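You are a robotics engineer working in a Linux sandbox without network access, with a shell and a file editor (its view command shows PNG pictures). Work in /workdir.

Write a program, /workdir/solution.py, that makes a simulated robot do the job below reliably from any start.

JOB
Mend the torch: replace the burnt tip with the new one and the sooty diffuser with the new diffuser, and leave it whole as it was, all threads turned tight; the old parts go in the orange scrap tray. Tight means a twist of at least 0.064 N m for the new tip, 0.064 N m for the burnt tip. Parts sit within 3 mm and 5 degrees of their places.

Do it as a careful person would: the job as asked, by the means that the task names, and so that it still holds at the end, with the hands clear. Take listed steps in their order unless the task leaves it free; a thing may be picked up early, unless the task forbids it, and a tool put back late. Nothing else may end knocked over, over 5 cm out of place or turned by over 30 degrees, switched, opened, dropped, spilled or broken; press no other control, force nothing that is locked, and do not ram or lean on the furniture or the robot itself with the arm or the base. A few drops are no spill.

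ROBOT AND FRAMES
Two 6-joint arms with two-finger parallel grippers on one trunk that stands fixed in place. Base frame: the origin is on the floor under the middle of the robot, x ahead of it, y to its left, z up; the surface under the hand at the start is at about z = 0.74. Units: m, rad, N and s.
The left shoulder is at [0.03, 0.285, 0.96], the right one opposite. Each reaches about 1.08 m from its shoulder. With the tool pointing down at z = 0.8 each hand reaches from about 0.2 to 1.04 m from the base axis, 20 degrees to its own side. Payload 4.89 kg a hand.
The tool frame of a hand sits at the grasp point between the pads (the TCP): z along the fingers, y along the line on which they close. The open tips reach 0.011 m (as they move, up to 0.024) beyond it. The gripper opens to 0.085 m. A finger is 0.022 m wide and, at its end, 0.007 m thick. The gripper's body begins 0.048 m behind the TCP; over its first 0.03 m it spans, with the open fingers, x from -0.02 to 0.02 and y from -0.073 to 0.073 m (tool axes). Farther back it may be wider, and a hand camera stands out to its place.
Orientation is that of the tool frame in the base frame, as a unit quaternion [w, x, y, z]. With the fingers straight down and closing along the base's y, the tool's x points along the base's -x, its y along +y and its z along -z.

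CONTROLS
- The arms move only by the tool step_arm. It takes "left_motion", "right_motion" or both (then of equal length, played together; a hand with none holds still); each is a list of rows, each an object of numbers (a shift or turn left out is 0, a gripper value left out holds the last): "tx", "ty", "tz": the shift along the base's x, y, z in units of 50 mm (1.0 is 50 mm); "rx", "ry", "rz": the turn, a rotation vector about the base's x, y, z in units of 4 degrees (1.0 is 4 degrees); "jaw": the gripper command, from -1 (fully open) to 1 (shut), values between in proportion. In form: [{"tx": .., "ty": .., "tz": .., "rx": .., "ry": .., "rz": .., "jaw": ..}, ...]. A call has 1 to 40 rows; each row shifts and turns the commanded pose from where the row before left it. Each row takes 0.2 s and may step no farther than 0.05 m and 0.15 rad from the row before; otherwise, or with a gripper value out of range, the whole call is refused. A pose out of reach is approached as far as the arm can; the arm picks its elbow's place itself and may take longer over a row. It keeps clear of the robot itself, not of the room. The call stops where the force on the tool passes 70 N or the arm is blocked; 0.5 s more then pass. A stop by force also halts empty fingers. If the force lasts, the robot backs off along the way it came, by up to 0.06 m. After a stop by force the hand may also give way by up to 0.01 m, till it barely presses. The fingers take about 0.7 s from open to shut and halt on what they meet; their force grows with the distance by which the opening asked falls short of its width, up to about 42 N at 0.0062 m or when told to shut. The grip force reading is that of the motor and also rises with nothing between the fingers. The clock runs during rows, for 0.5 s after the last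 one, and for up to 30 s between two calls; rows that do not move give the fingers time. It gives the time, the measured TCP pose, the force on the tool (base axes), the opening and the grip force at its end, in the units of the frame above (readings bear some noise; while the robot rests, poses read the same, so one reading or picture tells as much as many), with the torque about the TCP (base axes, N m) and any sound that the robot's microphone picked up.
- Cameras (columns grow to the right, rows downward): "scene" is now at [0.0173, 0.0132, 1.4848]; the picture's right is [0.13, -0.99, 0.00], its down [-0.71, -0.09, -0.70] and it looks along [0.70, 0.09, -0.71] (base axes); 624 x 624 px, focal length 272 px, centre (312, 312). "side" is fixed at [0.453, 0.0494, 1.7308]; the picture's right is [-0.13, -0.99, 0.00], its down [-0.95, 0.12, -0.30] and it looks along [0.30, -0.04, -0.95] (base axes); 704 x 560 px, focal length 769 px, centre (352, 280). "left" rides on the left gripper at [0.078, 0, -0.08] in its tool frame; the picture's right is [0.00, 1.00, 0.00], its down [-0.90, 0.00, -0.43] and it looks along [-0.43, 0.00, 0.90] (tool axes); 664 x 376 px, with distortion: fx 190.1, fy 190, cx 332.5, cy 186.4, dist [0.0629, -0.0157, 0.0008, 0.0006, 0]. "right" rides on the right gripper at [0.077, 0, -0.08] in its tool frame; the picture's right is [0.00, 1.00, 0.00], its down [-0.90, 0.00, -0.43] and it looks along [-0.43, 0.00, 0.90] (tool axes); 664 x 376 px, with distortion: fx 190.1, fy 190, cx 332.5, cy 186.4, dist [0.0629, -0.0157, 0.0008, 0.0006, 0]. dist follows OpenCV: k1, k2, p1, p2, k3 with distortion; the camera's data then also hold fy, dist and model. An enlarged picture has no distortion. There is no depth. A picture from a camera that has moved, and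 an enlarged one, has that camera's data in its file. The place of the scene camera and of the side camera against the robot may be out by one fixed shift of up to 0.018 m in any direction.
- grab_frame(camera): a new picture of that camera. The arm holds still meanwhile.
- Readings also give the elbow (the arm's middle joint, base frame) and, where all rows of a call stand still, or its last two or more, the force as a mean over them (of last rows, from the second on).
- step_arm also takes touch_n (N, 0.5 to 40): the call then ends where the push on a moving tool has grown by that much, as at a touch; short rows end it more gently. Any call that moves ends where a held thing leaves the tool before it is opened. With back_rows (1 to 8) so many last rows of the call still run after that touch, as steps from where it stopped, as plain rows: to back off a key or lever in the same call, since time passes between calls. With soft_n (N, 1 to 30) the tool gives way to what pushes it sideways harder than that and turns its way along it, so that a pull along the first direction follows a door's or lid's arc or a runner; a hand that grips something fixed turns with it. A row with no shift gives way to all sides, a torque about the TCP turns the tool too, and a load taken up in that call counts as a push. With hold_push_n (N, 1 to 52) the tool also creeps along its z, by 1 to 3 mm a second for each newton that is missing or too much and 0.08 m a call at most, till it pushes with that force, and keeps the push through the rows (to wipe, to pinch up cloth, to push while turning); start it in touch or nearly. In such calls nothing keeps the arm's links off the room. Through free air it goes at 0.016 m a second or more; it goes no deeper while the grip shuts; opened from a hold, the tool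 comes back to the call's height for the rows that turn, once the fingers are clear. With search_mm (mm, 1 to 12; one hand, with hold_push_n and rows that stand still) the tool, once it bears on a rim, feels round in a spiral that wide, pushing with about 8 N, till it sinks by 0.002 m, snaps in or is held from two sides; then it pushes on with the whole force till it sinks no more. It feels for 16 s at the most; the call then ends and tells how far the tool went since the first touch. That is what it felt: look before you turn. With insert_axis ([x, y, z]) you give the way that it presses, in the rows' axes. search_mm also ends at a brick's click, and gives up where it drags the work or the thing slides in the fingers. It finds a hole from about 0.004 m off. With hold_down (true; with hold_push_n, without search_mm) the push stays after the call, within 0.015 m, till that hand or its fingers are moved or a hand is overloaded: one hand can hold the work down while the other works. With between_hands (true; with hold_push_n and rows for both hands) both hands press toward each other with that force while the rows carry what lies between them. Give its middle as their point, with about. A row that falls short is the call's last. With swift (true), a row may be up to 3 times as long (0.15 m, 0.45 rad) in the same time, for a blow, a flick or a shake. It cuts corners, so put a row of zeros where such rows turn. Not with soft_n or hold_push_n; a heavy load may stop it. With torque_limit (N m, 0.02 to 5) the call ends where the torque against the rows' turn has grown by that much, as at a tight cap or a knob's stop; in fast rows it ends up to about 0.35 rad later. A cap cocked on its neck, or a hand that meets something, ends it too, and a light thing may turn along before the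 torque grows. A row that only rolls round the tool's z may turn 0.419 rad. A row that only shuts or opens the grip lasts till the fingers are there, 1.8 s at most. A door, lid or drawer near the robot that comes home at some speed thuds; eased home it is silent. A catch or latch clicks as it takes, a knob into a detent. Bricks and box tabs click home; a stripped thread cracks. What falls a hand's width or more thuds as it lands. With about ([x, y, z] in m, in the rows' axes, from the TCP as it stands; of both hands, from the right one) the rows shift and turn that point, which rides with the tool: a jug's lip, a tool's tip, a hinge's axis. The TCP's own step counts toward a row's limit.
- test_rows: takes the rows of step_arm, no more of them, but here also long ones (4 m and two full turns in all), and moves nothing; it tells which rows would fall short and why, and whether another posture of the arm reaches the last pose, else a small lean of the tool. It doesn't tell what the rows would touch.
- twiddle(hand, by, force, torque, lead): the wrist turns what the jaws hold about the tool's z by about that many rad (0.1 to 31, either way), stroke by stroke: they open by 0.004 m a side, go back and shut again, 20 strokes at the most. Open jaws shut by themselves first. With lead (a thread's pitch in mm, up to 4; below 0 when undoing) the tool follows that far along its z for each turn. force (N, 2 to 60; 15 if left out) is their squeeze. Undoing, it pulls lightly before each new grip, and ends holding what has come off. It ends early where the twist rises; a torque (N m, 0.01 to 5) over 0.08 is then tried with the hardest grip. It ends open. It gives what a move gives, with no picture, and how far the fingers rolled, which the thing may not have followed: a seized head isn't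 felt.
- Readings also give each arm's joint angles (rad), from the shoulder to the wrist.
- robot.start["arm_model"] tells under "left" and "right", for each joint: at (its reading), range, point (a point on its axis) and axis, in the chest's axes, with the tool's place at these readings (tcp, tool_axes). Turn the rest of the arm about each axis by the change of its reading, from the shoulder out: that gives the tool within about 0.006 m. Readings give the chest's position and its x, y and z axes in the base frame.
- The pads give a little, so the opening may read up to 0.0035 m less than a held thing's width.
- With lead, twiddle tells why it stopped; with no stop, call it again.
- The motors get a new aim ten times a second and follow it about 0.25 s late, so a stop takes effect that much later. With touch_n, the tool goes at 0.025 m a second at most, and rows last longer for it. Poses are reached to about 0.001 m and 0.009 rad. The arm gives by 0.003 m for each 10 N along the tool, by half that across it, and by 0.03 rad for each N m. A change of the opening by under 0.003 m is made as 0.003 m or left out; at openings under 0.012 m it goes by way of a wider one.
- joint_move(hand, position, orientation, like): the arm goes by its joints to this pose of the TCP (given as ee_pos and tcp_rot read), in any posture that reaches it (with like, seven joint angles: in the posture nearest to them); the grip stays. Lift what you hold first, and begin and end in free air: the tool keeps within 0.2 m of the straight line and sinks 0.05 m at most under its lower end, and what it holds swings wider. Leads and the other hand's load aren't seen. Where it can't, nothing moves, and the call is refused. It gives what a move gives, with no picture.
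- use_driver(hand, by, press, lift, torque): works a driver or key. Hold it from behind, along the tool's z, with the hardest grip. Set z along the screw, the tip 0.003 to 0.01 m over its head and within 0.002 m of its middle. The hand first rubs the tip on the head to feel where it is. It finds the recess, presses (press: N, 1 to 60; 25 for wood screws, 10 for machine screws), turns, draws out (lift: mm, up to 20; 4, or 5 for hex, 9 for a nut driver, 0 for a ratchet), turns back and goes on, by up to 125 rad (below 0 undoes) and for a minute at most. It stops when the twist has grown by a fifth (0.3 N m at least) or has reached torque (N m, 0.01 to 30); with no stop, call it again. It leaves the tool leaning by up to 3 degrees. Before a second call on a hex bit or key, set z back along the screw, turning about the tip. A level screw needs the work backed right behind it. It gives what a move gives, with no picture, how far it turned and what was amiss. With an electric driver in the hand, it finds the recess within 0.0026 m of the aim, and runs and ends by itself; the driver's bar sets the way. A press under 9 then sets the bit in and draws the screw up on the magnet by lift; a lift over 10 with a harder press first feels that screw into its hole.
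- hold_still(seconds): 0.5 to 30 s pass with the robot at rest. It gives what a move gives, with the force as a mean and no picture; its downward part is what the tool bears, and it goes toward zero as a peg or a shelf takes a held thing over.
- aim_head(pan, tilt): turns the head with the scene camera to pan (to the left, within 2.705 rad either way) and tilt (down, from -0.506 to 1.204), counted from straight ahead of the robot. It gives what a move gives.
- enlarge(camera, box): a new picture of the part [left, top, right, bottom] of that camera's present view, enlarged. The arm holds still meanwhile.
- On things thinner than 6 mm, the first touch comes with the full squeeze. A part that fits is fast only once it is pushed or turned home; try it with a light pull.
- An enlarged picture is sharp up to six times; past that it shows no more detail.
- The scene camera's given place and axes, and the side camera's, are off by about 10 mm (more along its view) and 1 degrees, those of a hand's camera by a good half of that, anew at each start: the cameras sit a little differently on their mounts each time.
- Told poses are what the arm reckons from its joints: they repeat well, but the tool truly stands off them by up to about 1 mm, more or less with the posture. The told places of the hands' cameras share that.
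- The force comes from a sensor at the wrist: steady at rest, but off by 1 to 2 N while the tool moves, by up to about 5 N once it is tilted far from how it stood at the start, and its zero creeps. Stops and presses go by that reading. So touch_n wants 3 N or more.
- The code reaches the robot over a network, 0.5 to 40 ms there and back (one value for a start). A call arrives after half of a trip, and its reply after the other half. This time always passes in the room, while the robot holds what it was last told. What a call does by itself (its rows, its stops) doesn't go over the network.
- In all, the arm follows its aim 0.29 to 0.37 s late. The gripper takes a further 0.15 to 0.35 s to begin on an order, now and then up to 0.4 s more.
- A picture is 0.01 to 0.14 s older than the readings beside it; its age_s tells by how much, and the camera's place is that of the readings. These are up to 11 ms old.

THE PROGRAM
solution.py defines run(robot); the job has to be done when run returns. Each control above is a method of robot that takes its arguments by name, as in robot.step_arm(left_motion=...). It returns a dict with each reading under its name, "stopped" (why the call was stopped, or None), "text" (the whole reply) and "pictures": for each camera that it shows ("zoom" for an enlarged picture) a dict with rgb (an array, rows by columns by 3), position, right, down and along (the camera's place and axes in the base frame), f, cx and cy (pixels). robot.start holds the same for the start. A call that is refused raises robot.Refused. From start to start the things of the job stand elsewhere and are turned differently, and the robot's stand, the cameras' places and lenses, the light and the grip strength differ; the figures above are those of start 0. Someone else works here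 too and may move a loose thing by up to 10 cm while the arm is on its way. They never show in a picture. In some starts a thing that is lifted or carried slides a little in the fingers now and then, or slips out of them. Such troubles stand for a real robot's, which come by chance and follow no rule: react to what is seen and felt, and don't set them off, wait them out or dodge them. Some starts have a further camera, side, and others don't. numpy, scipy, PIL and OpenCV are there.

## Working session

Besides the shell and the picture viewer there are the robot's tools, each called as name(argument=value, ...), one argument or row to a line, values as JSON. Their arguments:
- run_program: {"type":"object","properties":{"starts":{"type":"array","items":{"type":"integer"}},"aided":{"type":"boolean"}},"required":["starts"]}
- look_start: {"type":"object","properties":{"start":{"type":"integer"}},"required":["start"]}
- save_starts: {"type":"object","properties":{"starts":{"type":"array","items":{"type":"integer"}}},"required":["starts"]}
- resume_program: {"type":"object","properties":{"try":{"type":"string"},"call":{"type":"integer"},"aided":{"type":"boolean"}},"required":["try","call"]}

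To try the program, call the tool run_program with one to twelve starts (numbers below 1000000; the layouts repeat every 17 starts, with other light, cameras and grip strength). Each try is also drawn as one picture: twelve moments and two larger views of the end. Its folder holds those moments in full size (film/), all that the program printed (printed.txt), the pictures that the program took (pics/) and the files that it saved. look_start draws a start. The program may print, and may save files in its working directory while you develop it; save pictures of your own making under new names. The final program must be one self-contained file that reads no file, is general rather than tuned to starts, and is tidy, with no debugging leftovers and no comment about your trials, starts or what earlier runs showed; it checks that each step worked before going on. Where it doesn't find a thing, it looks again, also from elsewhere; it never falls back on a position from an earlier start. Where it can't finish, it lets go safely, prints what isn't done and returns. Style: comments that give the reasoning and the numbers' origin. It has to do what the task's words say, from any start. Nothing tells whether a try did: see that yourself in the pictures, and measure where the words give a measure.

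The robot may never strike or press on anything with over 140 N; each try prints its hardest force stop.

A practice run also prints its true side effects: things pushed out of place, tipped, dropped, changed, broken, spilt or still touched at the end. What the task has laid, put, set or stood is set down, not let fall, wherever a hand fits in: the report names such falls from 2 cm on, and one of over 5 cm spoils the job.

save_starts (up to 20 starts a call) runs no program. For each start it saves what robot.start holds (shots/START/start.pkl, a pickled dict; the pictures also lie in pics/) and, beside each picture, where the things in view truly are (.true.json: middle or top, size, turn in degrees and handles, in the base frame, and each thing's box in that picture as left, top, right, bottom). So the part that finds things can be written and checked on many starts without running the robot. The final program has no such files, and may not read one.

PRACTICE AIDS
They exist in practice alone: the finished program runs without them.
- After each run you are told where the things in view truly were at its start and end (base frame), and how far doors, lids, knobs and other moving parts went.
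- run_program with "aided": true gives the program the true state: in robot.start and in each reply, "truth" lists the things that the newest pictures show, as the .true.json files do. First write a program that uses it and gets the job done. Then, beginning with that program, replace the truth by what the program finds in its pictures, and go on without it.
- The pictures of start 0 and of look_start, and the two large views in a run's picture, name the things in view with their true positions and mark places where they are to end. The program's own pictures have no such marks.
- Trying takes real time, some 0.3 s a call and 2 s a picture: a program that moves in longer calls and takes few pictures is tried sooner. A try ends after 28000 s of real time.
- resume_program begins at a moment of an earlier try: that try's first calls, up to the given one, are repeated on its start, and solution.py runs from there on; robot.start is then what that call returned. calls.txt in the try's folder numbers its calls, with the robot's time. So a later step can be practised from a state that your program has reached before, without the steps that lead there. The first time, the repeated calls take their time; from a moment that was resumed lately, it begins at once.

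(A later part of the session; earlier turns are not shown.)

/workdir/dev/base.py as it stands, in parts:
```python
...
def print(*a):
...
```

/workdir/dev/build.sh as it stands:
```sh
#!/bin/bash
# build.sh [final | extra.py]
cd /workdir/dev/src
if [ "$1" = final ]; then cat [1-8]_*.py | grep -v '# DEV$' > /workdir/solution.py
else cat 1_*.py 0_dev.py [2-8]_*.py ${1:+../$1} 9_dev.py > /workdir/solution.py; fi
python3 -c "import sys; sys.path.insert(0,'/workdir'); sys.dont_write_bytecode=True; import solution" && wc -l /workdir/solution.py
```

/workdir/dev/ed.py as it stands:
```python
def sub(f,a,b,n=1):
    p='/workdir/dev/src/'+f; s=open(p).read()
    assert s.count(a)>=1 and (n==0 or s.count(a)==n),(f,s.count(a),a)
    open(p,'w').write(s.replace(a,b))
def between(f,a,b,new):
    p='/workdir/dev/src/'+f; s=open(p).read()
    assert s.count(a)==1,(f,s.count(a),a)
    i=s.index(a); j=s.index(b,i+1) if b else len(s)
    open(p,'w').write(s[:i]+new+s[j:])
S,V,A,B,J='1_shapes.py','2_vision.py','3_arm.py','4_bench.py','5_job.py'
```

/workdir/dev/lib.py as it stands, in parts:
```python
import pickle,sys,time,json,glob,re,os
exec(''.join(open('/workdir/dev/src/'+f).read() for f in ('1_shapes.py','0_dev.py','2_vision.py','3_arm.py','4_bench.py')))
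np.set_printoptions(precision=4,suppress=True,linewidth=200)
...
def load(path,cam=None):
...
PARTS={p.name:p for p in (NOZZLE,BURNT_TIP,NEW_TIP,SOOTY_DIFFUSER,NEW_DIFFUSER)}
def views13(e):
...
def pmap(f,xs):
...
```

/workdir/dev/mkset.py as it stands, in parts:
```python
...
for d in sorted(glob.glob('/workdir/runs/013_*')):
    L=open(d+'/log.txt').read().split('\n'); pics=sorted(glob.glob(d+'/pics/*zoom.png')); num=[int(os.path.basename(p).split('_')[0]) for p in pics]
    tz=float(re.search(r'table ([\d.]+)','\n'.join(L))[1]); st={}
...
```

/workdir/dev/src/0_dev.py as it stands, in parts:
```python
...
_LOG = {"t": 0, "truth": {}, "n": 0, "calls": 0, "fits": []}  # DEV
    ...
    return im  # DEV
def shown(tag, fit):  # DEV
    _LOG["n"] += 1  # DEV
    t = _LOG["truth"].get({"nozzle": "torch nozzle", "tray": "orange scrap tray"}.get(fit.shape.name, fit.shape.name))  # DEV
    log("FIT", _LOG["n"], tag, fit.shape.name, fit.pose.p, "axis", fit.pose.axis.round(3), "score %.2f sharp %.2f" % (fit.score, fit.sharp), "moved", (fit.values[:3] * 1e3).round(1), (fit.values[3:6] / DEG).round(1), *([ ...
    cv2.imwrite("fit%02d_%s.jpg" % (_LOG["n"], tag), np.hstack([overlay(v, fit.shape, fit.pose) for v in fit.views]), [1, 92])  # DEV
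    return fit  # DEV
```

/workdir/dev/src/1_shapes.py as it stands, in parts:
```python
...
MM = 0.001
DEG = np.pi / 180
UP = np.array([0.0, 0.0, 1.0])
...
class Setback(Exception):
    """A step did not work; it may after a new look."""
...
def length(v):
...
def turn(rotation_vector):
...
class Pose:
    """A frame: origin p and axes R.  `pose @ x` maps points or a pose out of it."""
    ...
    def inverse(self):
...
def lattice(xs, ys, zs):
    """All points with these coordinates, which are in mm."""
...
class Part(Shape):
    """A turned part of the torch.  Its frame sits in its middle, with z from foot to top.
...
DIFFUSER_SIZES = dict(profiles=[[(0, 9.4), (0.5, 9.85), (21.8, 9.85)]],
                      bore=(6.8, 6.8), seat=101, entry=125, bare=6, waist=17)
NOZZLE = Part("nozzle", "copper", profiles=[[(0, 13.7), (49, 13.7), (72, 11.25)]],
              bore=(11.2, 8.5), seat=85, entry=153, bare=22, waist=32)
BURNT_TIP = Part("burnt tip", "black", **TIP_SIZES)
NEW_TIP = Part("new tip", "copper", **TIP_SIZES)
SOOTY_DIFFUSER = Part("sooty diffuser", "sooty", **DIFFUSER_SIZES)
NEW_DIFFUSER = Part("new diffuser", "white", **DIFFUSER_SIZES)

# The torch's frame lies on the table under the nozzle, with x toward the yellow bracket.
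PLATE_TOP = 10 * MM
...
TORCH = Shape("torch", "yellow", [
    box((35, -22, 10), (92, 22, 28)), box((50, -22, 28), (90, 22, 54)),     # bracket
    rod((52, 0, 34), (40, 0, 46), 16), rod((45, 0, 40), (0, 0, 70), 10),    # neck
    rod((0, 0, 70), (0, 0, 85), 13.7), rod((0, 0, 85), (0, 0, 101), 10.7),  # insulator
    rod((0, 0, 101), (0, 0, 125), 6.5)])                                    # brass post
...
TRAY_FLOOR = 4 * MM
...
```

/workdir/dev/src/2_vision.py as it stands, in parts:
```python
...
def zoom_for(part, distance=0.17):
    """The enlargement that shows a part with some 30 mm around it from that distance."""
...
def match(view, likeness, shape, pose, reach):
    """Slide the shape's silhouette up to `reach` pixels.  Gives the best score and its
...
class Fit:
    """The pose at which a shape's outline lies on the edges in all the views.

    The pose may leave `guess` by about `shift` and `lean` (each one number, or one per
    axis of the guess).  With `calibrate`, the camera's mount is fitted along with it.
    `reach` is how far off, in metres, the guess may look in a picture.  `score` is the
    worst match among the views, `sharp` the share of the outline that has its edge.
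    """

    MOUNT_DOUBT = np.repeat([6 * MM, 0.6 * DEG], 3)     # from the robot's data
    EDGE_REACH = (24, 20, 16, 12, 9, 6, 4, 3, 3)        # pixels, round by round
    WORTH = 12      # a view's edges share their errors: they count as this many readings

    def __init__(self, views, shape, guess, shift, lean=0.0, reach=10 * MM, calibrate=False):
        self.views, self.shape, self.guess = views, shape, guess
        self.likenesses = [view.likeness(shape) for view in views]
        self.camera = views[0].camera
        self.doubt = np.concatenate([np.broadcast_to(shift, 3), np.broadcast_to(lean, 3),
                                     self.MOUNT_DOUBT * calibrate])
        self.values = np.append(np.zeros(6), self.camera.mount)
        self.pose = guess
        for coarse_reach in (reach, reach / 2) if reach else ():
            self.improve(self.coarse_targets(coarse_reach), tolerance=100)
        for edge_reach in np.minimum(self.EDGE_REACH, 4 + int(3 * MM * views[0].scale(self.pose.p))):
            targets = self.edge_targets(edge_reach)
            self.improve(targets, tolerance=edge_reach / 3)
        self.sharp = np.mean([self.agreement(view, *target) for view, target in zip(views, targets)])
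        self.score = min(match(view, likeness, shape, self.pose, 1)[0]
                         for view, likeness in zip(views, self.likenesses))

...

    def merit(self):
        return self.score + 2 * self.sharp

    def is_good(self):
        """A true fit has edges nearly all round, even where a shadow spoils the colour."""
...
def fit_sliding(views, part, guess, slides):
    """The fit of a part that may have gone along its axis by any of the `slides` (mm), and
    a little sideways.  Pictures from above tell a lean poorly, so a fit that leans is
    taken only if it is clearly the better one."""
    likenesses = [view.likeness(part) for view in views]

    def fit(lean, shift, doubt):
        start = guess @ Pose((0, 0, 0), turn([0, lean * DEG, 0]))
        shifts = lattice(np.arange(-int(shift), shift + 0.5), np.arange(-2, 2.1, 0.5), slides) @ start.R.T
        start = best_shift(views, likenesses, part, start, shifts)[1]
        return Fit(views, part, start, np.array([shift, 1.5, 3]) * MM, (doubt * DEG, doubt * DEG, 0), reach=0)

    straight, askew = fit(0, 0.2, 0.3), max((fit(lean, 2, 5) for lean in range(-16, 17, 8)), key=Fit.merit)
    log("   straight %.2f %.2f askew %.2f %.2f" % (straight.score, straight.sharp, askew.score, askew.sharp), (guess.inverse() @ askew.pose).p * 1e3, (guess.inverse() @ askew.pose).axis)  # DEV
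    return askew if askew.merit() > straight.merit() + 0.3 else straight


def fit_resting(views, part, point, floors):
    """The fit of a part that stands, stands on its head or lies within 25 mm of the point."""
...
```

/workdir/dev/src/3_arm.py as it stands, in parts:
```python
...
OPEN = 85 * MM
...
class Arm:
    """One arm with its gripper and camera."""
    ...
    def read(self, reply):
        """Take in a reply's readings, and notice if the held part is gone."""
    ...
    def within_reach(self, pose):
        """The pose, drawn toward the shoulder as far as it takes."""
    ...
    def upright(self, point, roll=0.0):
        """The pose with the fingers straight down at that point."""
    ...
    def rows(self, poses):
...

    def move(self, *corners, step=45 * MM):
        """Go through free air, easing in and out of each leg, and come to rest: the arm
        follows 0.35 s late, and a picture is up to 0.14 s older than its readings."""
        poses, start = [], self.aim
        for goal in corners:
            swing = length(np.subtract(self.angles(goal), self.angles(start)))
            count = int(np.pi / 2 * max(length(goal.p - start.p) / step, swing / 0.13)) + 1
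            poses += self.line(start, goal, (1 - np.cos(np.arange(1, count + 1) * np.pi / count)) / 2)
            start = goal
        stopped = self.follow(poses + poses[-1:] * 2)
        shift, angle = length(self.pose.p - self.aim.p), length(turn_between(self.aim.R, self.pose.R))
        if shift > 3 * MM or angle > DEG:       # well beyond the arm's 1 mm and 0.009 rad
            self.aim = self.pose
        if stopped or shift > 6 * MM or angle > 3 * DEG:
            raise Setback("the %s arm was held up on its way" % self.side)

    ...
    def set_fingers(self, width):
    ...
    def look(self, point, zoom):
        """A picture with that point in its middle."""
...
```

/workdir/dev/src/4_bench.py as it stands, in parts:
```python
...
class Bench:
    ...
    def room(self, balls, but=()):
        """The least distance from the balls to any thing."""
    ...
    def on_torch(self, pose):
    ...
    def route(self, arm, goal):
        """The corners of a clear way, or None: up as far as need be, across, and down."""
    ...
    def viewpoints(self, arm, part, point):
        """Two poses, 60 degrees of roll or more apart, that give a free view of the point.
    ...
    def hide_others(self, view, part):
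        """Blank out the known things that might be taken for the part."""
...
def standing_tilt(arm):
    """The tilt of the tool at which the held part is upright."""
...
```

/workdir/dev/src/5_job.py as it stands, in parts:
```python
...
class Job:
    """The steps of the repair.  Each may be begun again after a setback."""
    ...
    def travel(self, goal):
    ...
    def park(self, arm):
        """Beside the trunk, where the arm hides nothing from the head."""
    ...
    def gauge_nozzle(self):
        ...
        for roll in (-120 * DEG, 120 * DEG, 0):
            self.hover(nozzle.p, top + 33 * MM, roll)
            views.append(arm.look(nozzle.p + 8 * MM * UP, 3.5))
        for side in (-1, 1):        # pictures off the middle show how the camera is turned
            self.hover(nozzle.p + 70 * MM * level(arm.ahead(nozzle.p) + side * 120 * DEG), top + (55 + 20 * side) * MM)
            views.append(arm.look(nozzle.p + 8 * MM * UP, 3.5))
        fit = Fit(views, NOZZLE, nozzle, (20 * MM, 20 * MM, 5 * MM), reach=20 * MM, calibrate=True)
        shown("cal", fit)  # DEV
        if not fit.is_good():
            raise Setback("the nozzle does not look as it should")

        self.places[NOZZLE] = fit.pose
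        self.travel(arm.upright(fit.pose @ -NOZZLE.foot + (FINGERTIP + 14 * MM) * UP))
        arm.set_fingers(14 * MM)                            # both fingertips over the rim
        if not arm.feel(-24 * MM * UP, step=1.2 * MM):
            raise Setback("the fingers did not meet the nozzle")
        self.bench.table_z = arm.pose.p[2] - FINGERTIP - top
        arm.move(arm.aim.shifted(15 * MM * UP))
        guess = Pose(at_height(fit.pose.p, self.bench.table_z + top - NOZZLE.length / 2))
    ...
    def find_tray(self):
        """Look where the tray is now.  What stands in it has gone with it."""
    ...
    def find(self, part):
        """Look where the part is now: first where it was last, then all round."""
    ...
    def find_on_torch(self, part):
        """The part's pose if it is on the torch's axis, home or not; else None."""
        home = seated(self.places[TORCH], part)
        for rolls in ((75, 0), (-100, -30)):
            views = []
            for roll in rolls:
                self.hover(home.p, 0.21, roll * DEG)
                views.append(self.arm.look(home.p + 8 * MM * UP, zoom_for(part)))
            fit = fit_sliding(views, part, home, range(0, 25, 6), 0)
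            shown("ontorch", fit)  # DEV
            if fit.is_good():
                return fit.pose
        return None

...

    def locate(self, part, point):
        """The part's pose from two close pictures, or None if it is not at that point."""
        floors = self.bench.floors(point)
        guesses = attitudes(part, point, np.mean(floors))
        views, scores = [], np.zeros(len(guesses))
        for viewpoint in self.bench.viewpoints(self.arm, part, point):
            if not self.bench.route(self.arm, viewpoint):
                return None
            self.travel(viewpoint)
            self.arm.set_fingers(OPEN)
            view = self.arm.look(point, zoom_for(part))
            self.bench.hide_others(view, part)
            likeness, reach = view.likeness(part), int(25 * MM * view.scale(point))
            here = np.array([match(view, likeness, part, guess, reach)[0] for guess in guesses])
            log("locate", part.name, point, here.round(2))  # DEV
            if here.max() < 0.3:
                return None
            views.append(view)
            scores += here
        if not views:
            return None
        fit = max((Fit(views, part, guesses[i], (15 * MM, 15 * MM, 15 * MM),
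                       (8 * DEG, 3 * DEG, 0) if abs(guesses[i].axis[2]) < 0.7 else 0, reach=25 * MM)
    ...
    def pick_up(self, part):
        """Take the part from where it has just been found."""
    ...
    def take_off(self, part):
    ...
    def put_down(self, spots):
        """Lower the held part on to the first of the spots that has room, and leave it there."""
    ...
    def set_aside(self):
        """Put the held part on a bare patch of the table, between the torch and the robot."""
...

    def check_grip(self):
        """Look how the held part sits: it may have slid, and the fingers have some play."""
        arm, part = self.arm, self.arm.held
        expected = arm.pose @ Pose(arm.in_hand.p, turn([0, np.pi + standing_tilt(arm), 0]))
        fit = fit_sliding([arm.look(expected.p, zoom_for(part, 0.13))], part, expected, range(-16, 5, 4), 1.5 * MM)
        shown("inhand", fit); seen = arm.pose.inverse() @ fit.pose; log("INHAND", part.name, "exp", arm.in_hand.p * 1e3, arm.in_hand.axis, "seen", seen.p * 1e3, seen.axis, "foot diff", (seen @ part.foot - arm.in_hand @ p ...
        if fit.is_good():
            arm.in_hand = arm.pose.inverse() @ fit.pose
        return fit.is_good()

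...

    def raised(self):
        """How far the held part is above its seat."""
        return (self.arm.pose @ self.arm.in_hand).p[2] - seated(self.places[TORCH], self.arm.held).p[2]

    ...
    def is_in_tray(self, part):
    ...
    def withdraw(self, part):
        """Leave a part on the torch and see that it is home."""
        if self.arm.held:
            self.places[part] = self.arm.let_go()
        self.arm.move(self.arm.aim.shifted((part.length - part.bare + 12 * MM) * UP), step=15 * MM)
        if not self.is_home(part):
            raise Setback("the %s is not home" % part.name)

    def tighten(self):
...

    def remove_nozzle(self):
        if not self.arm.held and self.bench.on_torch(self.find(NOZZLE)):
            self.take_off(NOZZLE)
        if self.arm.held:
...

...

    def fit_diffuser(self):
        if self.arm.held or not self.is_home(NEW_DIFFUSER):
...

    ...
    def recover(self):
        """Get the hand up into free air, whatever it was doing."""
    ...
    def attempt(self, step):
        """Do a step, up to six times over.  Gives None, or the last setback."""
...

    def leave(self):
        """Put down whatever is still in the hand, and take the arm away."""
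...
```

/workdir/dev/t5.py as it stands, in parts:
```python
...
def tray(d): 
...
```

```bash
cd /workdir/dev; head -12 ../runs/013_start107/calls.txt | cut -c1-80; sed -i "s/split('_')\[0\]) for p/split('_')[0])-1 for p/" mkset.py; python3 mkset.py; OMP_NUM_THREADS=1 python3 t8.py 'locate sooty' s | cut -c1-110 | awk '{ if ($3+2*$4>1.3 || $6+2*$7>1.2) print; else n++} END{print n, "low in both"}'
```

```text
1 4.7 s step_arm
2 9.2 s step_arm
3 10.3 s aim_head
4 10.3 s enlarge
5 17.0 s step_arm
6 17.1 s enlarge
7 19.1 s step_arm
8 19.1 s enlarge
9 25.5 s step_arm
10 25.5 s enlarge
11 34.2 s step_arm
12 37.5 s step_arm
292
102/10 old 0.46 0.81 new 0.00 0.00 [ 17.5 -25.   -1. ] [0.679 0.191 0.754] [0.91 0.41 0.  ] 0.2s
103/11 old 0.68 0.77 new 0.00 0.00 [ 12.5 -17.5  -0.7] [0.745 0.064 0.754] [0.98 0.21 0.  ] 0.2s
104/11 old 0.48 0.80 new 0.00 0.00 [-25.  -25.    0.2] [0.651 0.073 0.755] [0. 0. 1.] 0.2s
105/11 old 0.63 0.84 new 0.00 0.00 [ -2.5 -21.2  -0.8] [0.7   0.142 0.754] [0.98 0.21 0.  ] 0.2s
106/13 old 0.71 0.80 new 0.00 0.00 [-17.5  -8.8  -0.6] [0.659 0.205 0.754] [-0.31  0.95  0.  ] 0.2s
107/24 old 0.14 0.41 new 0.26 0.72 [-3.8  5.5  7.6] [0.737 0.173 0.753] [0. 0. 1.] 0.2s
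107/35 old 0.33 0.15 new 0.26 0.81 [ 18.8 -11.  -22.6] [0.737 0.173 0.754] [0. 0. 1.] 0.2s
107/39 old 0.48 0.20 new 0.43 0.45 [-6.  -3.8  1.9] [ 0.822 -0.121  0.754] [-0.42  0.91  0.03] 0.2s
107/44 old 0.36 0.78 new -0.00 0.15 [-8.9 16.9 -3.8] [0.728 0.19  0.75 ] [-0.91  0.41 -0.01] 0.2s
108/10 old 0.70 0.81 new 0.00 0.00 [10.   0.  -0.9] [0.809 0.075 0.754] [0.98 0.21 0.  ] 0.2s
109/16 old 0.62 0.86 new 0.00 0.40 [ 0.2  0.  -0.2] [0.679 0.158 0.755] [0. 0. 1.] 0.2s
110/11 old 0.70 0.81 new 0.00 0.00 [-8.8 17.5 -0.8] [0.633 0.167 0.754] [-0.1   0.99  0.  ] 0.2s
111/11 old 0.38 0.73 new 0.00 0.00 [-25.  -25.    0.9] [0.623 0.171 0.756] [0. 0. 1.] 0.2s
112/10 old 0.50 0.81 new -0.02 0.07 [25.4 -7.8 -0.7] [0.755 0.063 0.753] [ 0.32  0.95 -0.  ] 0.2s
113/11 old 0.45 0.78 new 0.00 0.00 [ 17.5 -17.5  -1. ] [0.721 0.106 0.754] [-0.1   0.99  0.  ] 0.2s
36 low in both
```

```bash
cd /workdir/dev; python3 - <<'EOF'
s=open('mkset.py').read()
a=s.index("; num=[int"); b=s.index("\n",a)
s=s[:a]+"; pics.sort(key=lambda p:int(os.path.basename(p).split('_')[0])); num=[int(l.split()[0]) for l in open(d+'/calls.txt') if 'enlarge' in l]; assert len(num)==len(pics),(len(num),len(pics))"+s[b:]
open('mkset.py','w').write(s)
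EOF
python3 mkset.py; OMP_NUM_THREADS=1 python3 t8.py 'locate sooty' s | cut -c1-110 | awk '{ if ($3+2*$4>1.3 || $6+2*$7>1.2) print; else n++} END{print n, "low in both"}'
```

```text
292
102/10 old 0.46 0.81 new 0.46 0.81 [-0.   0.  -0.1] [0.662 0.216 0.755] [0. 0. 1.] 0.2s
103/11 old 0.68 0.77 new 0.68 0.77 [ 0. -0.  0.] [0.732 0.081 0.755] [0. 0. 1.] 0.2s
104/11 old 0.48 0.80 new 0.48 0.80 [-0.  0. -0.] [0.676 0.098 0.755] [0. 0. 1.] 0.2s
105/11 old 0.63 0.84 new 0.63 0.84 [ 0. -0.  0.] [0.702 0.163 0.755] [0. 0. 1.] 0.2s
106/13 old 0.71 0.80 new 0.71 0.80 [-0.1  0.   0. ] [0.676 0.214 0.754] [0. 0. 1.] 0.2s
107/11 old -0.01 0.29 new 0.28 0.83 [-0.3  1.7 15.4] [0.737 0.174 0.754] [0. 0. 1.] 0.2s
107/13 old 0.38 0.22 new 0.29 0.79 [ 19.6  -6.6 -22.5] [0.737 0.174 0.753] [0. 0. 1.] 0.2s
107/16 old 0.34 0.19 new 0.25 0.83 [ 14.1 -13.9 -25.5] [0.737 0.174 0.754] [0. 0. 1.] 0.2s
107/19 old 0.29 0.11 new 0.26 0.72 [ 25.3 -26.9   4. ] [0.737 0.173 0.753] [0. 0. 1.] 0.2s
107/21 old 0.43 0.21 new 0.27 0.77 [ 22.4  -8.7 -26.1] [0.737 0.173 0.753] [0. 0. 1.] 0.2s
107/24 old 0.14 0.41 new 0.26 0.82 [-3.6  5.8  7.7] [0.737 0.174 0.753] [0. 0. 1.] 0.2s
107/28 old 0.43 0.21 new 0.30 0.84 [ 22.1  -9.3 -26. ] [0.737 0.173 0.753] [0. 0. 1.] 0.2s
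107/31 old 0.44 0.19 new 0.26 0.81 [  9.8 -12.5 -22. ] [0.737 0.173 0.754] [0. 0. 1.] 0.2s
107/35 old 0.33 0.15 new 0.30 0.84 [ 18.9 -11.  -22.8] [0.737 0.173 0.753] [0. 0. 1.] 0.2s
107/38 old 0.18 0.41 new 0.24 0.83 [-3.3  5.4  7.3] [0.737 0.174 0.754] [0. 0. 1.] 0.2s
107/43 old 0.30 0.13 new 0.21 0.85 [ 14.4  -9.8 -19.8] [0.737 0.174 0.753] [0. 0. 1.] 0.2s
107/44 old 0.36 0.78 new 0.36 0.78 [-0.  0.  0.] [0.737 0.173 0.753] [0. 0. 1.] 0.2s
108/10 old 0.70 0.81 new 0.70 0.81 [-0.  0. -0.] [0.799 0.075 0.755] [0. 0. 1.] 0.2s
109/10 old 0.25 0.20 new 0.39 0.81 [-13.7 -15.   17.1] [0.679 0.158 0.755] [0. 0. 1.] 0.2s
109/12 old 0.21 0.21 new 0.35 0.78 [-11.5 -14.7  15.3] [0.679 0.158 0.755] [0. 0. 1.] 0.2s
109/14 old 0.23 0.23 new 0.18 0.76 [-13.2 -15.1  17.9] [0.679 0.158 0.755] [0. 0. 1.] 0.2s
109/16 old 0.62 0.86 new 0.62 0.85 [-0.  0. -0.] [0.679 0.158 0.755] [0. 0. 1.] 0.2s
110/11 old 0.70 0.81 new 0.70 0.81 [-0. -0.  0.] [0.642 0.15  0.754] [0. 0. 1.] 0.2s
111/11 old 0.38 0.73 new 0.38 0.73 [-0.  0. -0.] [0.648 0.196 0.755] [0. 0. 1.] 0.2s
112/10 old 0.50 0.81 new 0.50 0.81 [-0. -0.  0.] [0.73  0.071 0.754] [0. 0. 1.] 0.2s
113/11 old 0.45 0.78 new 0.45 0.78 [ 0. -0. -0.] [0.704 0.123 0.755] [0. 0. 1.] 0.2s
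25 low in both
```

```bash
cd /workdir/dev; export OMP_NUM_THREADS=1; python3 t8.py 'locate [^s]' | awk '{o=0; for(i=1;i<=NF;i++) if($i=="old") o=i; d=$(o+1)+2*$(o+2)-$(o+4)-2*$(o+5); if (d>0.05||d<-0.05) print; else n++} END{print n,"same"}' | cut -c1-130; python3 t8.py 'ontorch' | awk '{o=0; for(i=1;i<=NF;i++) if($i=="old") o=i; d=$(o+1)+2*$(o+2)-$(o+4)-2*$(o+5); if (d>0.03) print; else n++} END{print n,"same or better"}' | cut -c1-130;  python3 t8.py 'inhand.* (10[^3]|11|103/[12])' | cut -c8-82,104-130
```

```text
106 same
ontorch burnt tip 103/7 old 0.69 0.86 new 0.69 0.83 [ 0. -0.  0.] [ 0.784 -0.101  0.874] [0. 0. 1.] 0.2s
ontorch burnt tip 112/7 old 0.68 0.87 new 0.68 0.85 [ 0.  -0.  -0.1] [ 0.832 -0.049  0.874] [-0. -0.  1.] 0.2s
ontorch burnt tip 113/7 old 0.68 0.85 new 0.68 0.82 [-0.  -0.1  0.1] [ 0.783 -0.05   0.874] [ 0. -0.  1.] 0.2s
ontorch new diffuser 109/20 old 0.86 0.72 new 0.86 0.70 [0. 0. 0.] [ 0.784 -0.049  0.852] [-0.  0.  1.] 0.3s
73 same or better
new diffuser 102/13 old 0.22 0.73 new 0.21 0.75 [ 0.4  0.1 -0.5] [ 0.786 -0  1.] 0.2s
new diffuser 103/14 old 0.35 0.43 new 0.40 0.66 [ 0.9 -1.6 -0.9] [ 0.785 -002 1.  ] 0.2s
new diffuser 103/17 old 0.34 0.41 new 0.40 0.70 [ 0.2 -1.8 -0. ] [ 0.784 -0  1.] 0.2s
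new diffuser 103/20 old 0.36 0.42 new 0.41 0.72 [ 0.7 -1.7 -0.9] [ 0.785 -0  1.] 0.2s
new diffuser 103/23 old 0.34 0.41 new 0.39 0.69 [ 0.1 -1.9 -0.1] [ 0.785 -0  1.] 0.2s
new diffuser 103/26 old 0.35 0.41 new 0.40 0.70 [ 0.3 -1.8 -0. ] [ 0.785 -0  1.] 0.2s
new diffuser 104/14 old 0.35 0.66 new 0.34 0.63 [-0.1  0.4  0.2] [ 0.833 -0  1.] 0.2s
new diffuser 105/14 old 0.39 0.75 new 0.39 0.71 [-0.2 -0.1  0.2] [ 0.785 -0  1.] 0.2s
new diffuser 106/16 old 0.48 0.77 new 0.48 0.74 [ 0.6  0.1 -0.7] [ 0.686 -0  1.] 0.2s
new diffuser 107/47 old 0.46 0.83 new 0.46 0.83 [-0.2  0.   0.2] [0.833 0.0.] 0.2s
new diffuser 108/13 old 0.48 0.77 new 0.48 0.79 [-0.2 -0.1  0.4] [ 0.835 -0  1.] 0.2s
new diffuser 109/19 old 0.53 0.73 new 0.53 0.73 [-0.2  0.   0.2] [ 0.783 -0  1.] 0.2s
new diffuser 110/14 old 0.41 0.71 new 0.41 0.72 [ 0.2  0.1 -0.3] [ 0.684 -0  1.] 0.2s
new diffuser 111/14 old 0.42 0.74 new 0.43 0.72 [ 0.4  0.3 -0.6] [ 0.782 -0  1.] 0.2s
new diffuser 112/13 old 0.35 0.78 new 0.35 0.78 [ 0.2  0.  -0.2] [ 0.833 -0  1.] 0.2s
new diffuser 113/14 old 0.36 0.74 new 0.36 0.74 [-0.  0. -0.] [ 0.783 -0.04.] 0.2s
new tip 102/17 old 0.91 0.66 new 0.90 0.78 [ 1.1  0.4 -1.4] [ 0.788 -0.001  1.  ] 0.2s
new tip 104/18 old 0.80 0.77 new 0.81 0.78 [ 0.2  0.1 -0.1] [ 0.835 -0.051  0.2s
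new tip 105/18 old 0.87 0.50 new 0.87 0.51 [0.  0.1 0.1] [ 0.785 -0.048  0.1s
new tip 106/20 old 0.93 0.83 new 0.93 0.76 [ 0.6  0.3 -0.6] [ 0.686 -0.05   0.1s
new tip 107/51 old 0.87 0.58 new 0.88 0.53 [ 0.1  0.5 -0.4] [0.832 0.001 0.1s
new tip 108/17 old 0.93 0.76 new 0.93 0.70 [-0.   0.1  0. ] [ 0.834 -0.102  0.1s
new tip 109/23 old 0.87 0.67 new 0.87 0.63 [-0.  -0.  -0.4] [ 0.784 -0.047  0.1s
new tip 110/20 old 0.91 0.66 new 0.91 0.66 [ 0.1 -0.   0.1] [ 0.684 -0.049  0.1s
new tip 111/18 old 0.93 0.73 new 0.93 0.70 [-0.3 -0.1  0.3] [ 0.782 -0.     0.1s
new tip 112/17 old 0.86 0.65 new 0.85 0.66 [ 0.1 -0.  -0.2] [ 0.833 -0.047  0.1s
new tip 113/18 old 0.91 0.69 new 0.91 0.84 [ 2.2  0.6 -2.4] [ 0.786 -0.048  1.  ] 0.2s
nozzle 102/21 old 0.87 0.88 new 0.88 0.88 [ 0.  0. -0.] [ 0.784 -0.003  0.9
nozzle 104/22 old 0.82 0.81 new 0.83 0.80 [ 0.1 -0.1 -0. ] [ 0.833 -0.051  0.2s
nozzle 105/22 old 0.84 0.89 new 0.83 0.90 [ 0.4  0.1 -0.2] [ 0.783 -0.048  0.2s
nozzle 106/30 old 0.89 0.84 new 0.89 0.85 [ 0.2  0.1 -0.1] [ 0.685 -0.051  0.2s
nozzle 107/55 old 0.86 0.89 new 0.86 0.88 [ 0.1  0.1 -0.1] [0.832 0.001 0.9
nozzle 108/21 old 0.88 0.86 new 0.88 0.86 [-0.1  0.   0.1] [ 0.834 -0.1    0.2s
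nozzle 109/27 old 0.86 0.82 new 0.86 0.78 [ 0.4  0.1 -0.3] [ 0.783 -0.048  0.2s
nozzle 110/24 old 0.87 0.82 new 0.87 0.80 [ 0.2  0.  -0.1] [ 0.684 -0.048  s
nozzle 111/22 old 0.84 0.82 new 0.84 0.82 [-0.   0.   0.1] [ 0.782 -0.001  0.2s
nozzle 112/21 old 0.83 0.85 new 0.83 0.84 [ 0.4  0.1 -0.3] [ 0.832 -0.049  0.2s
nozzle 113/22 old 0.86 0.86 new 0.86 0.84 [ 0.5  0.2 -0.4] [ 0.783 -0.05   s
```

```bash
cd /workdir/dev; cat > e_tmp.py <<'EOF'
from ed import *
sub(V,'''    return askew if askew.merit() > straight.merit() + 0.3 else straight''','''    leans = askew.pose.axis @ guess.axis < np.cos(4 * DEG)
    return askew if leans and askew.merit() > straight.merit() + 0.3 else straight''')
sub(V,'for lean in range(-16, 17, 8))','for lean in (-16, -8, 8, 16))')
sub(V,'''        self.score = min(match(view, likeness, shape, self.pose, 1)[0]
                         for view, likeness in zip(views, self.likenesses))''','''        self.score = np.mean([match(view, likeness, shape, self.pose, 1)[0]
                              for view, likeness in zip(views, self.likenesses)])''')
sub(V,'''`score` is the
    worst match among the views, `sharp`''','''`score` is the
    match of its colour, `sharp`''')
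between(J,'    def locate(self','        if not fit.is_good():\n            return None\n        # The floor','''    def locate(self, part, point):
        """The part's pose from two close pictures, or None if it is not at that point."""
        floors, views, fit = self.bench.floors(point), [], None
        for viewpoint in self.bench.viewpoints(self.arm, part, point):
            if not self.bench.route(self.arm, viewpoint):
                return None
            self.travel(viewpoint)
            self.arm.set_fingers(OPEN)
            views.append(self.arm.look(point, zoom_for(part)))
            self.bench.hide_others(views[-1], part)
            fit = fit_resting(views, part, point, floors)
            shown("locate%d" % len(views), fit, point=point, floors=floors)  # DEV
            if fit.merit() < 1.0:       # nothing like it: spare the second picture
                return None
''')
sub(J,'''        if not fit.is_good():
            return None
        # The floor''','''        if not fit or not fit.is_good():
            return None
        # The floor''')
between(J,'    def check_grip','    def raised','''    def look_at_grip(self):
        """The held part's pose in the tool's frame, or None if it cannot be made out.  It
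        may have slid, and the fingers have a millimetre of play."""
        arm, part = self.arm, self.arm.held
        expected = arm.pose @ Pose(arm.in_hand.p, turn([0, np.pi + standing_tilt(arm), 0]))
        fit = fit_sliding([arm.look(expected.p, zoom_for(part, 0.13))], part, expected, range(-16, 5))
        shown("inhand", fit, guess=(expected.p, expected.R)); seen = arm.pose.inverse() @ fit.pose; log("INHAND", part.name, "exp", arm.in_hand.p * 1e3, arm.in_hand.axis, "seen", seen.p * 1e3, seen.axis, "foot diff", (seen @ part.foot - arm.in_hand @ part.foot) * 1e3)  # DEV
        return arm.pose.inverse() @ fit.pose if fit.is_good() else None

    def bring_over_torch(self, part):
        """Fetch the part, regripping it on the table till it sits along the tool's axis."""
        arm, doubted = self.arm, False
        over = self.places[TORCH] @ ((part.entry + 25 * MM) * UP)

        def is_straight(in_hand):
            return in_hand.axis[2] < -np.cos(2.5 * DEG) and abs(in_hand.p[0]) < 1.5 * MM

        for _ in range(5):
            if not arm.held:
                self.pick_up(part)
            if is_straight(arm.in_hand):
                self.travel(arm.within_reach(arm.upright(over + (arm.in_hand @ part.foot)[2] * UP)))
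                seen = self.look_at_grip()
                if seen and is_straight(seen):
                    arm.in_hand = seen
                    return
                if doubted:     # a fresh grip looks no better, so leave it to the touch
                    return
                doubted = True
            self.set_aside()
            self.find(part)
        raise Setback("the %s does not sit straight in the fingers" % part.name)

''')
sub(J,'shown("ontorch", fit)','shown("ontorch", fit, guess=(home.p, home.R))')
sub(J,'fit_sliding(views, part, home, range(0, 25, 6), 0)','fit_sliding(views, part, home, range(-2, int((part.entry - part.seat) / MM) + 2))')
between(J,'    def remove_nozzle','    def fit_diffuser','''    def remove(self, part):
        if not self.arm.held and self.bench.on_torch(self.find(part)):
            self.take_off(part)

    def remove_nozzle(self):
        self.remove(NOZZLE)
        if self.arm.held:
            self.set_aside()

    def discard(self, part):
        if not self.arm.held:
            if self.is_in_tray(part):
                return
            self.pick_up(part)
        spots = self.find_tray() @ lattice((20, -20, 0, 35, -35), (0, 12, -12), [TRAY_FLOOR / MM])
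        self.put_down([spot for spot in spots if self.bench.room(np.array([[*spot, 22 * MM]])) > 0])
        if not self.is_in_tray(part):
            raise Setback("the %s is not in the tray" % part.name)

''')
between(J,'    def leave(self','','''    def free_hand(self):
        """Put down whatever a failed step has left in the hand."""
        self.recover()
        if self.arm.held:
            self.set_aside()


def run(robot):
    job = Job(robot)
    # What each step is for, the step, and whether the later ones depend on it.
    steps = [("find the torch", job.survey, True),
             ("find the new parts", job.find_spares, True),
             ("pull the nozzle off", job.remove_nozzle, True),
             ("unscrew the burnt tip", lambda: job.remove(BURNT_TIP), True),
             ("put the burnt tip in the tray", lambda: job.discard(BURNT_TIP), False),
             ("lift the sooty diffuser off", lambda: job.remove(SOOTY_DIFFUSER), True),
             ("put the sooty diffuser in the tray", lambda: job.discard(SOOTY_DIFFUSER), False),
             ("slip the new diffuser on", job.fit_diffuser, True),
             ("screw the new tip in", job.fit_tip, True),
             ("press the nozzle on", job.fit_nozzle, True)]
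    undone, is_stuck = [], False
    for purpose, step, is_needed in steps:
        if is_stuck:
            undone.append(purpose)
            continue
        log("STEP", purpose)  # DEV
        setback = job.attempt(step)
        if setback:
            undone.append("%s (%s)" % (purpose, setback))
            is_stuck = job.attempt(job.free_hand) or is_needed
    if job.attempt(lambda: job.park(job.arm)):
        undone.append("take the hand away")
    print("Not done: %s." % "; ".join(undone) if undone else "The torch is mended and the old parts are in the tray.")
''')
sub(J,'''    def remove(self, part):
        if not self.arm.held and self.bench.on_torch(self.find(part)):
            self.take_off(part)
''','''    def remove(self, part):
        """Take a part off the torch, unless it has already come off and fallen beside it."""
        if self.arm.held:
            return
        pose = self.find_on_torch(part)
        if pose:
            self.places[part] = pose
        if part in self.places and self.bench.on_torch(self.places[part]):
            self.take_off(part)
''')
sub(J,'''        if self.arm.held:
            self.set_aside()

    def discard''','''        if self.arm.held:
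            self.set_aside()
        else:
            self.find(NOZZLE)

    def discard''')
sub(A,'''    def move(self, *corners, step=45 * MM):''','''    def move(self, *corners, step=40 * MM):''')
sub('0_dev.py','def shown(tag, fit):','def shown(tag, fit, **k):')
sub('0_dev.py','''    return fit  # DEV''','''    _pk.dump(dict(k, tag=tag, part=fit.shape.name, truth=t, p=fit.pose.p, axis=fit.pose.axis, score=fit.score, sharp=fit.sharp, cam=vars(fit.camera), views=[(dict(v.picture, rgb=cv2.imencode(".png", v.picture["rgb"])[1]), cv2.imencode(".png", v.usable)[1]) for v in fit.views]), open("fit%02d_%s.pkl" % (_LOG["n"], tag), "wb"))  # DEV
    return fit  # DEV''')
EOF
python3 e_tmp.py && rm e_tmp.py; ./build.sh
cat > t9.py <<'EOF'
# cross fits: is a part taken for another?
exec(open('/workdir/dev/lib.py').read())
import collections
def log(*a): pass
def one(e):
    vs=views13(e); fl=e['tz']+(0.004 if e['p'][1]>0.06 else 0); r=[]
    for part in PARTS.values():
        f=fit_resting(vs,part,e['p'],[fl]); r.append((e['part'],part.name,f.score,f.sharp,e['id'],length(f.pose.p-e['p'])))
    return r
E=[e for e in pickle.load(open('set13.pkl','rb')) if e['tag']=='locate' and e['sharp']>0.6 and not (e['id'][:3]=='103' and int(e['id'][4:])>20)]
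D=collections.defaultdict(list)
for r in pmap(one,E):
    for a,b,*x in r: D[a,b].append(x)
for k,v in sorted(D.items()):
    v.sort(key=lambda x:(x[0]+2*x[1])*(1 if k[0]==k[1] else -1)); print(k,' '.join('%.2f,%.2f@%s(%.0f)'%(a,b,c,d*1e3) for a,b,c,d in v[:3]))
EOF
OMP_NUM_THREADS=1 python3 t9.py
```

```text
1651 /workdir/solution.py
('burnt tip', 'burnt tip') 0.85,0.83@111/8(0) 0.88,0.83@113/8(0) 0.85,0.87@110/8(0)
('burnt tip', 'new diffuser') 0.00,0.30@103/8(13) 0.00,0.25@105/8(14) 0.00,0.25@107/8(11)
('burnt tip', 'new tip') 0.12,0.93@106/10(0) 0.13,0.92@104/8(0) 0.13,0.91@109/8(0)
('burnt tip', 'nozzle') 0.45,0.25@109/8(38) 0.44,0.25@112/8(38) 0.44,0.23@103/8(39)
('burnt tip', 'sooty diffuser') 0.34,0.12@108/8(27) 0.33,0.12@103/8(28) 0.26,0.13@105/8(26)
('new diffuser', 'burnt tip') 0.02,0.39@107/45(5) 0.02,0.38@110/12(10) 0.02,0.38@103/15(10)
('new diffuser', 'new diffuser') 0.79,0.71@111/5(0) 0.77,0.80@111/12(0) 0.75,0.81@109/17(0)
('new diffuser', 'new tip') 0.00,0.40@112/11(11) 0.00,0.39@108/5(9) 0.00,0.39@108/11(9)
('new diffuser', 'nozzle') 0.00,0.24@102/11(30) 0.00,0.23@102/5(26) 0.00,0.19@106/14(27)
('new diffuser', 'sooty diffuser') 0.02,0.97@108/11(0) 0.02,0.96@103/12(0) 0.01,0.96@112/11(0)
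('new tip', 'burnt tip') 0.09,0.90@109/4(0) 0.10,0.87@109/21(0) 0.16,0.84@112/15(0)
('new tip', 'new diffuser') 0.09,0.37@110/16(24) 0.10,0.37@110/4(26) -0.00,0.28@108/15(15)
('new tip', 'new tip') 0.92,0.82@111/4(0) 0.92,0.82@112/4(0) 0.92,0.83@111/16(0)
('new tip', 'nozzle') 0.13,0.24@113/4(21) -0.02,0.29@110/16(33) 0.10,0.20@113/16(30)
('new tip', 'sooty diffuser') 0.45,0.24@108/4(14) 0.45,0.23@108/15(15) 0.46,0.23@107/4(15)
('nozzle', 'burnt tip') 0.32,0.40@106/8(20) 0.30,0.35@106/22(19) 0.27,0.32@106/24(21)
('nozzle', 'new diffuser') -0.00,0.34@106/26(20) 0.00,0.32@106/22(29) 0.00,0.31@106/8(29)
('nozzle', 'new tip') 0.47,0.35@108/19(18) 0.48,0.33@105/20(19) 0.48,0.33@112/19(19)
('nozzle', 'nozzle') 0.89,0.75@111/20(0) 0.93,0.83@106/8(0) 0.91,0.85@110/22(0)
('nozzle', 'sooty diffuser') 0.56,0.28@108/19(29) 0.57,0.27@107/53(29) 0.55,0.27@105/20(30)
('sooty diffuser', 'burnt tip') 0.63,0.83@107/44(22) 0.48,0.37@105/11(5) 0.51,0.34@104/11(5)
('sooty diffuser', 'new diffuser') 0.02,0.85@109/16(0) 0.02,0.84@105/11(0) 0.05,0.82@106/13(0)
('sooty diffuser', 'new tip') 0.14,0.83@107/44(22) 0.18,0.34@102/10(5) 0.15,0.35@105/11(6)
('sooty diffuser', 'nozzle') 0.28,0.36@103/11(32) 0.43,0.26@102/10(35) 0.37,0.29@105/11(38)
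('sooty diffuser', 'sooty diffuser') 0.42,0.73@111/11(0) 0.47,0.78@107/44(0) 0.49,0.81@102/10(0)
```

```bash
cd /workdir/dev; cat > e_tmp.py <<'EOF'
from ed import *
sub(S,'''NEW_DIFFUSER = Part("new diffuser", "white", **DIFFUSER_SIZES)
''','''NEW_DIFFUSER = Part("new diffuser", "white", **DIFFUSER_SIZES)
TWINS = {BURNT_TIP: NEW_TIP, NEW_TIP: BURNT_TIP, SOOTY_DIFFUSER: NEW_DIFFUSER, NEW_DIFFUSER: SOOTY_DIFFUSER}
''')
sub(V,'''        self.score = np.mean([match(view, likeness, shape, self.pose, 1)[0]
                              for view, likeness in zip(views, self.likenesses)])
''','''        self.score = self.score_as(shape)
''')
sub(V,'''    def merit(self):''','''    def score_as(self, shape):
        return np.mean([match(view, view.likeness(shape), shape, self.pose, 1)[0] for view in self.views])

    def is_twin(self):
        """An old part and the new one differ in colour alone."""
        return self.shape in TWINS and self.score_as(TWINS[self.shape]) > self.score

    def merit(self):''')
sub(J,'if not fit or not fit.is_good():','if not fit or not fit.is_good() or fit.is_twin():')
EOF
python3 e_tmp.py && rm e_tmp.py
cat > x4.py <<'EOF'
# experiment: forced slips at random moments of the carrying
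_follow=Arm.follow; _take=Arm.take; _X={"left":None,"n":{}, "rng":None}
def take(self,part,*a):
    _take(self,part,*a)
    if _X["rng"] is None: _X["rng"]=np.random.default_rng(int(self.robot.start["pictures"]["scene"]["rgb"].sum()))
    g=_X["rng"]; n=_X["n"].get(part,0)
    _X["left"]=g.uniform(0.01,0.40) if g.random()<(0.9,0.3,0)[min(n,2)] else None
def follow(self,poses,**o):
    if self.held and _X["left"] is not None:
        d=np.cumsum([length(b.p-a.p) for a,b in zip([self.aim]+poses,poses)])
        if d[-1]>_X["left"] and np.argmax(d>_X["left"])<34:
            k=int(np.argmax(d>_X["left"])); _X["left"]=None; _X["n"][self.held]=_X["n"].get(self.held,0)+1
            poses=(poses+poses[-1:]*3)[:k+3]; rows=self.rows(poses); rows[max(k-1,0)]["jaw"]=float(1-2*(self.width+0.010)/OPEN)
            log("XX DROP",self.held.name,poses[k].p)
            self.robot.step_arm(**{self.side+"_motion":rows},**o)
            r=self.robot.step_arm(**{self.side+"_motion":[{"jaw":1}]}); self.aim=poses[-1]; self.read(r)
            raise Setback("XX caught again")
        _X["left"]-=d[-1]
    return _follow(self,poses,**o)
Arm.follow=follow; Arm.take=take
EOF
./build.sh x4.py
```

```text
1678 /workdir/solution.py
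```

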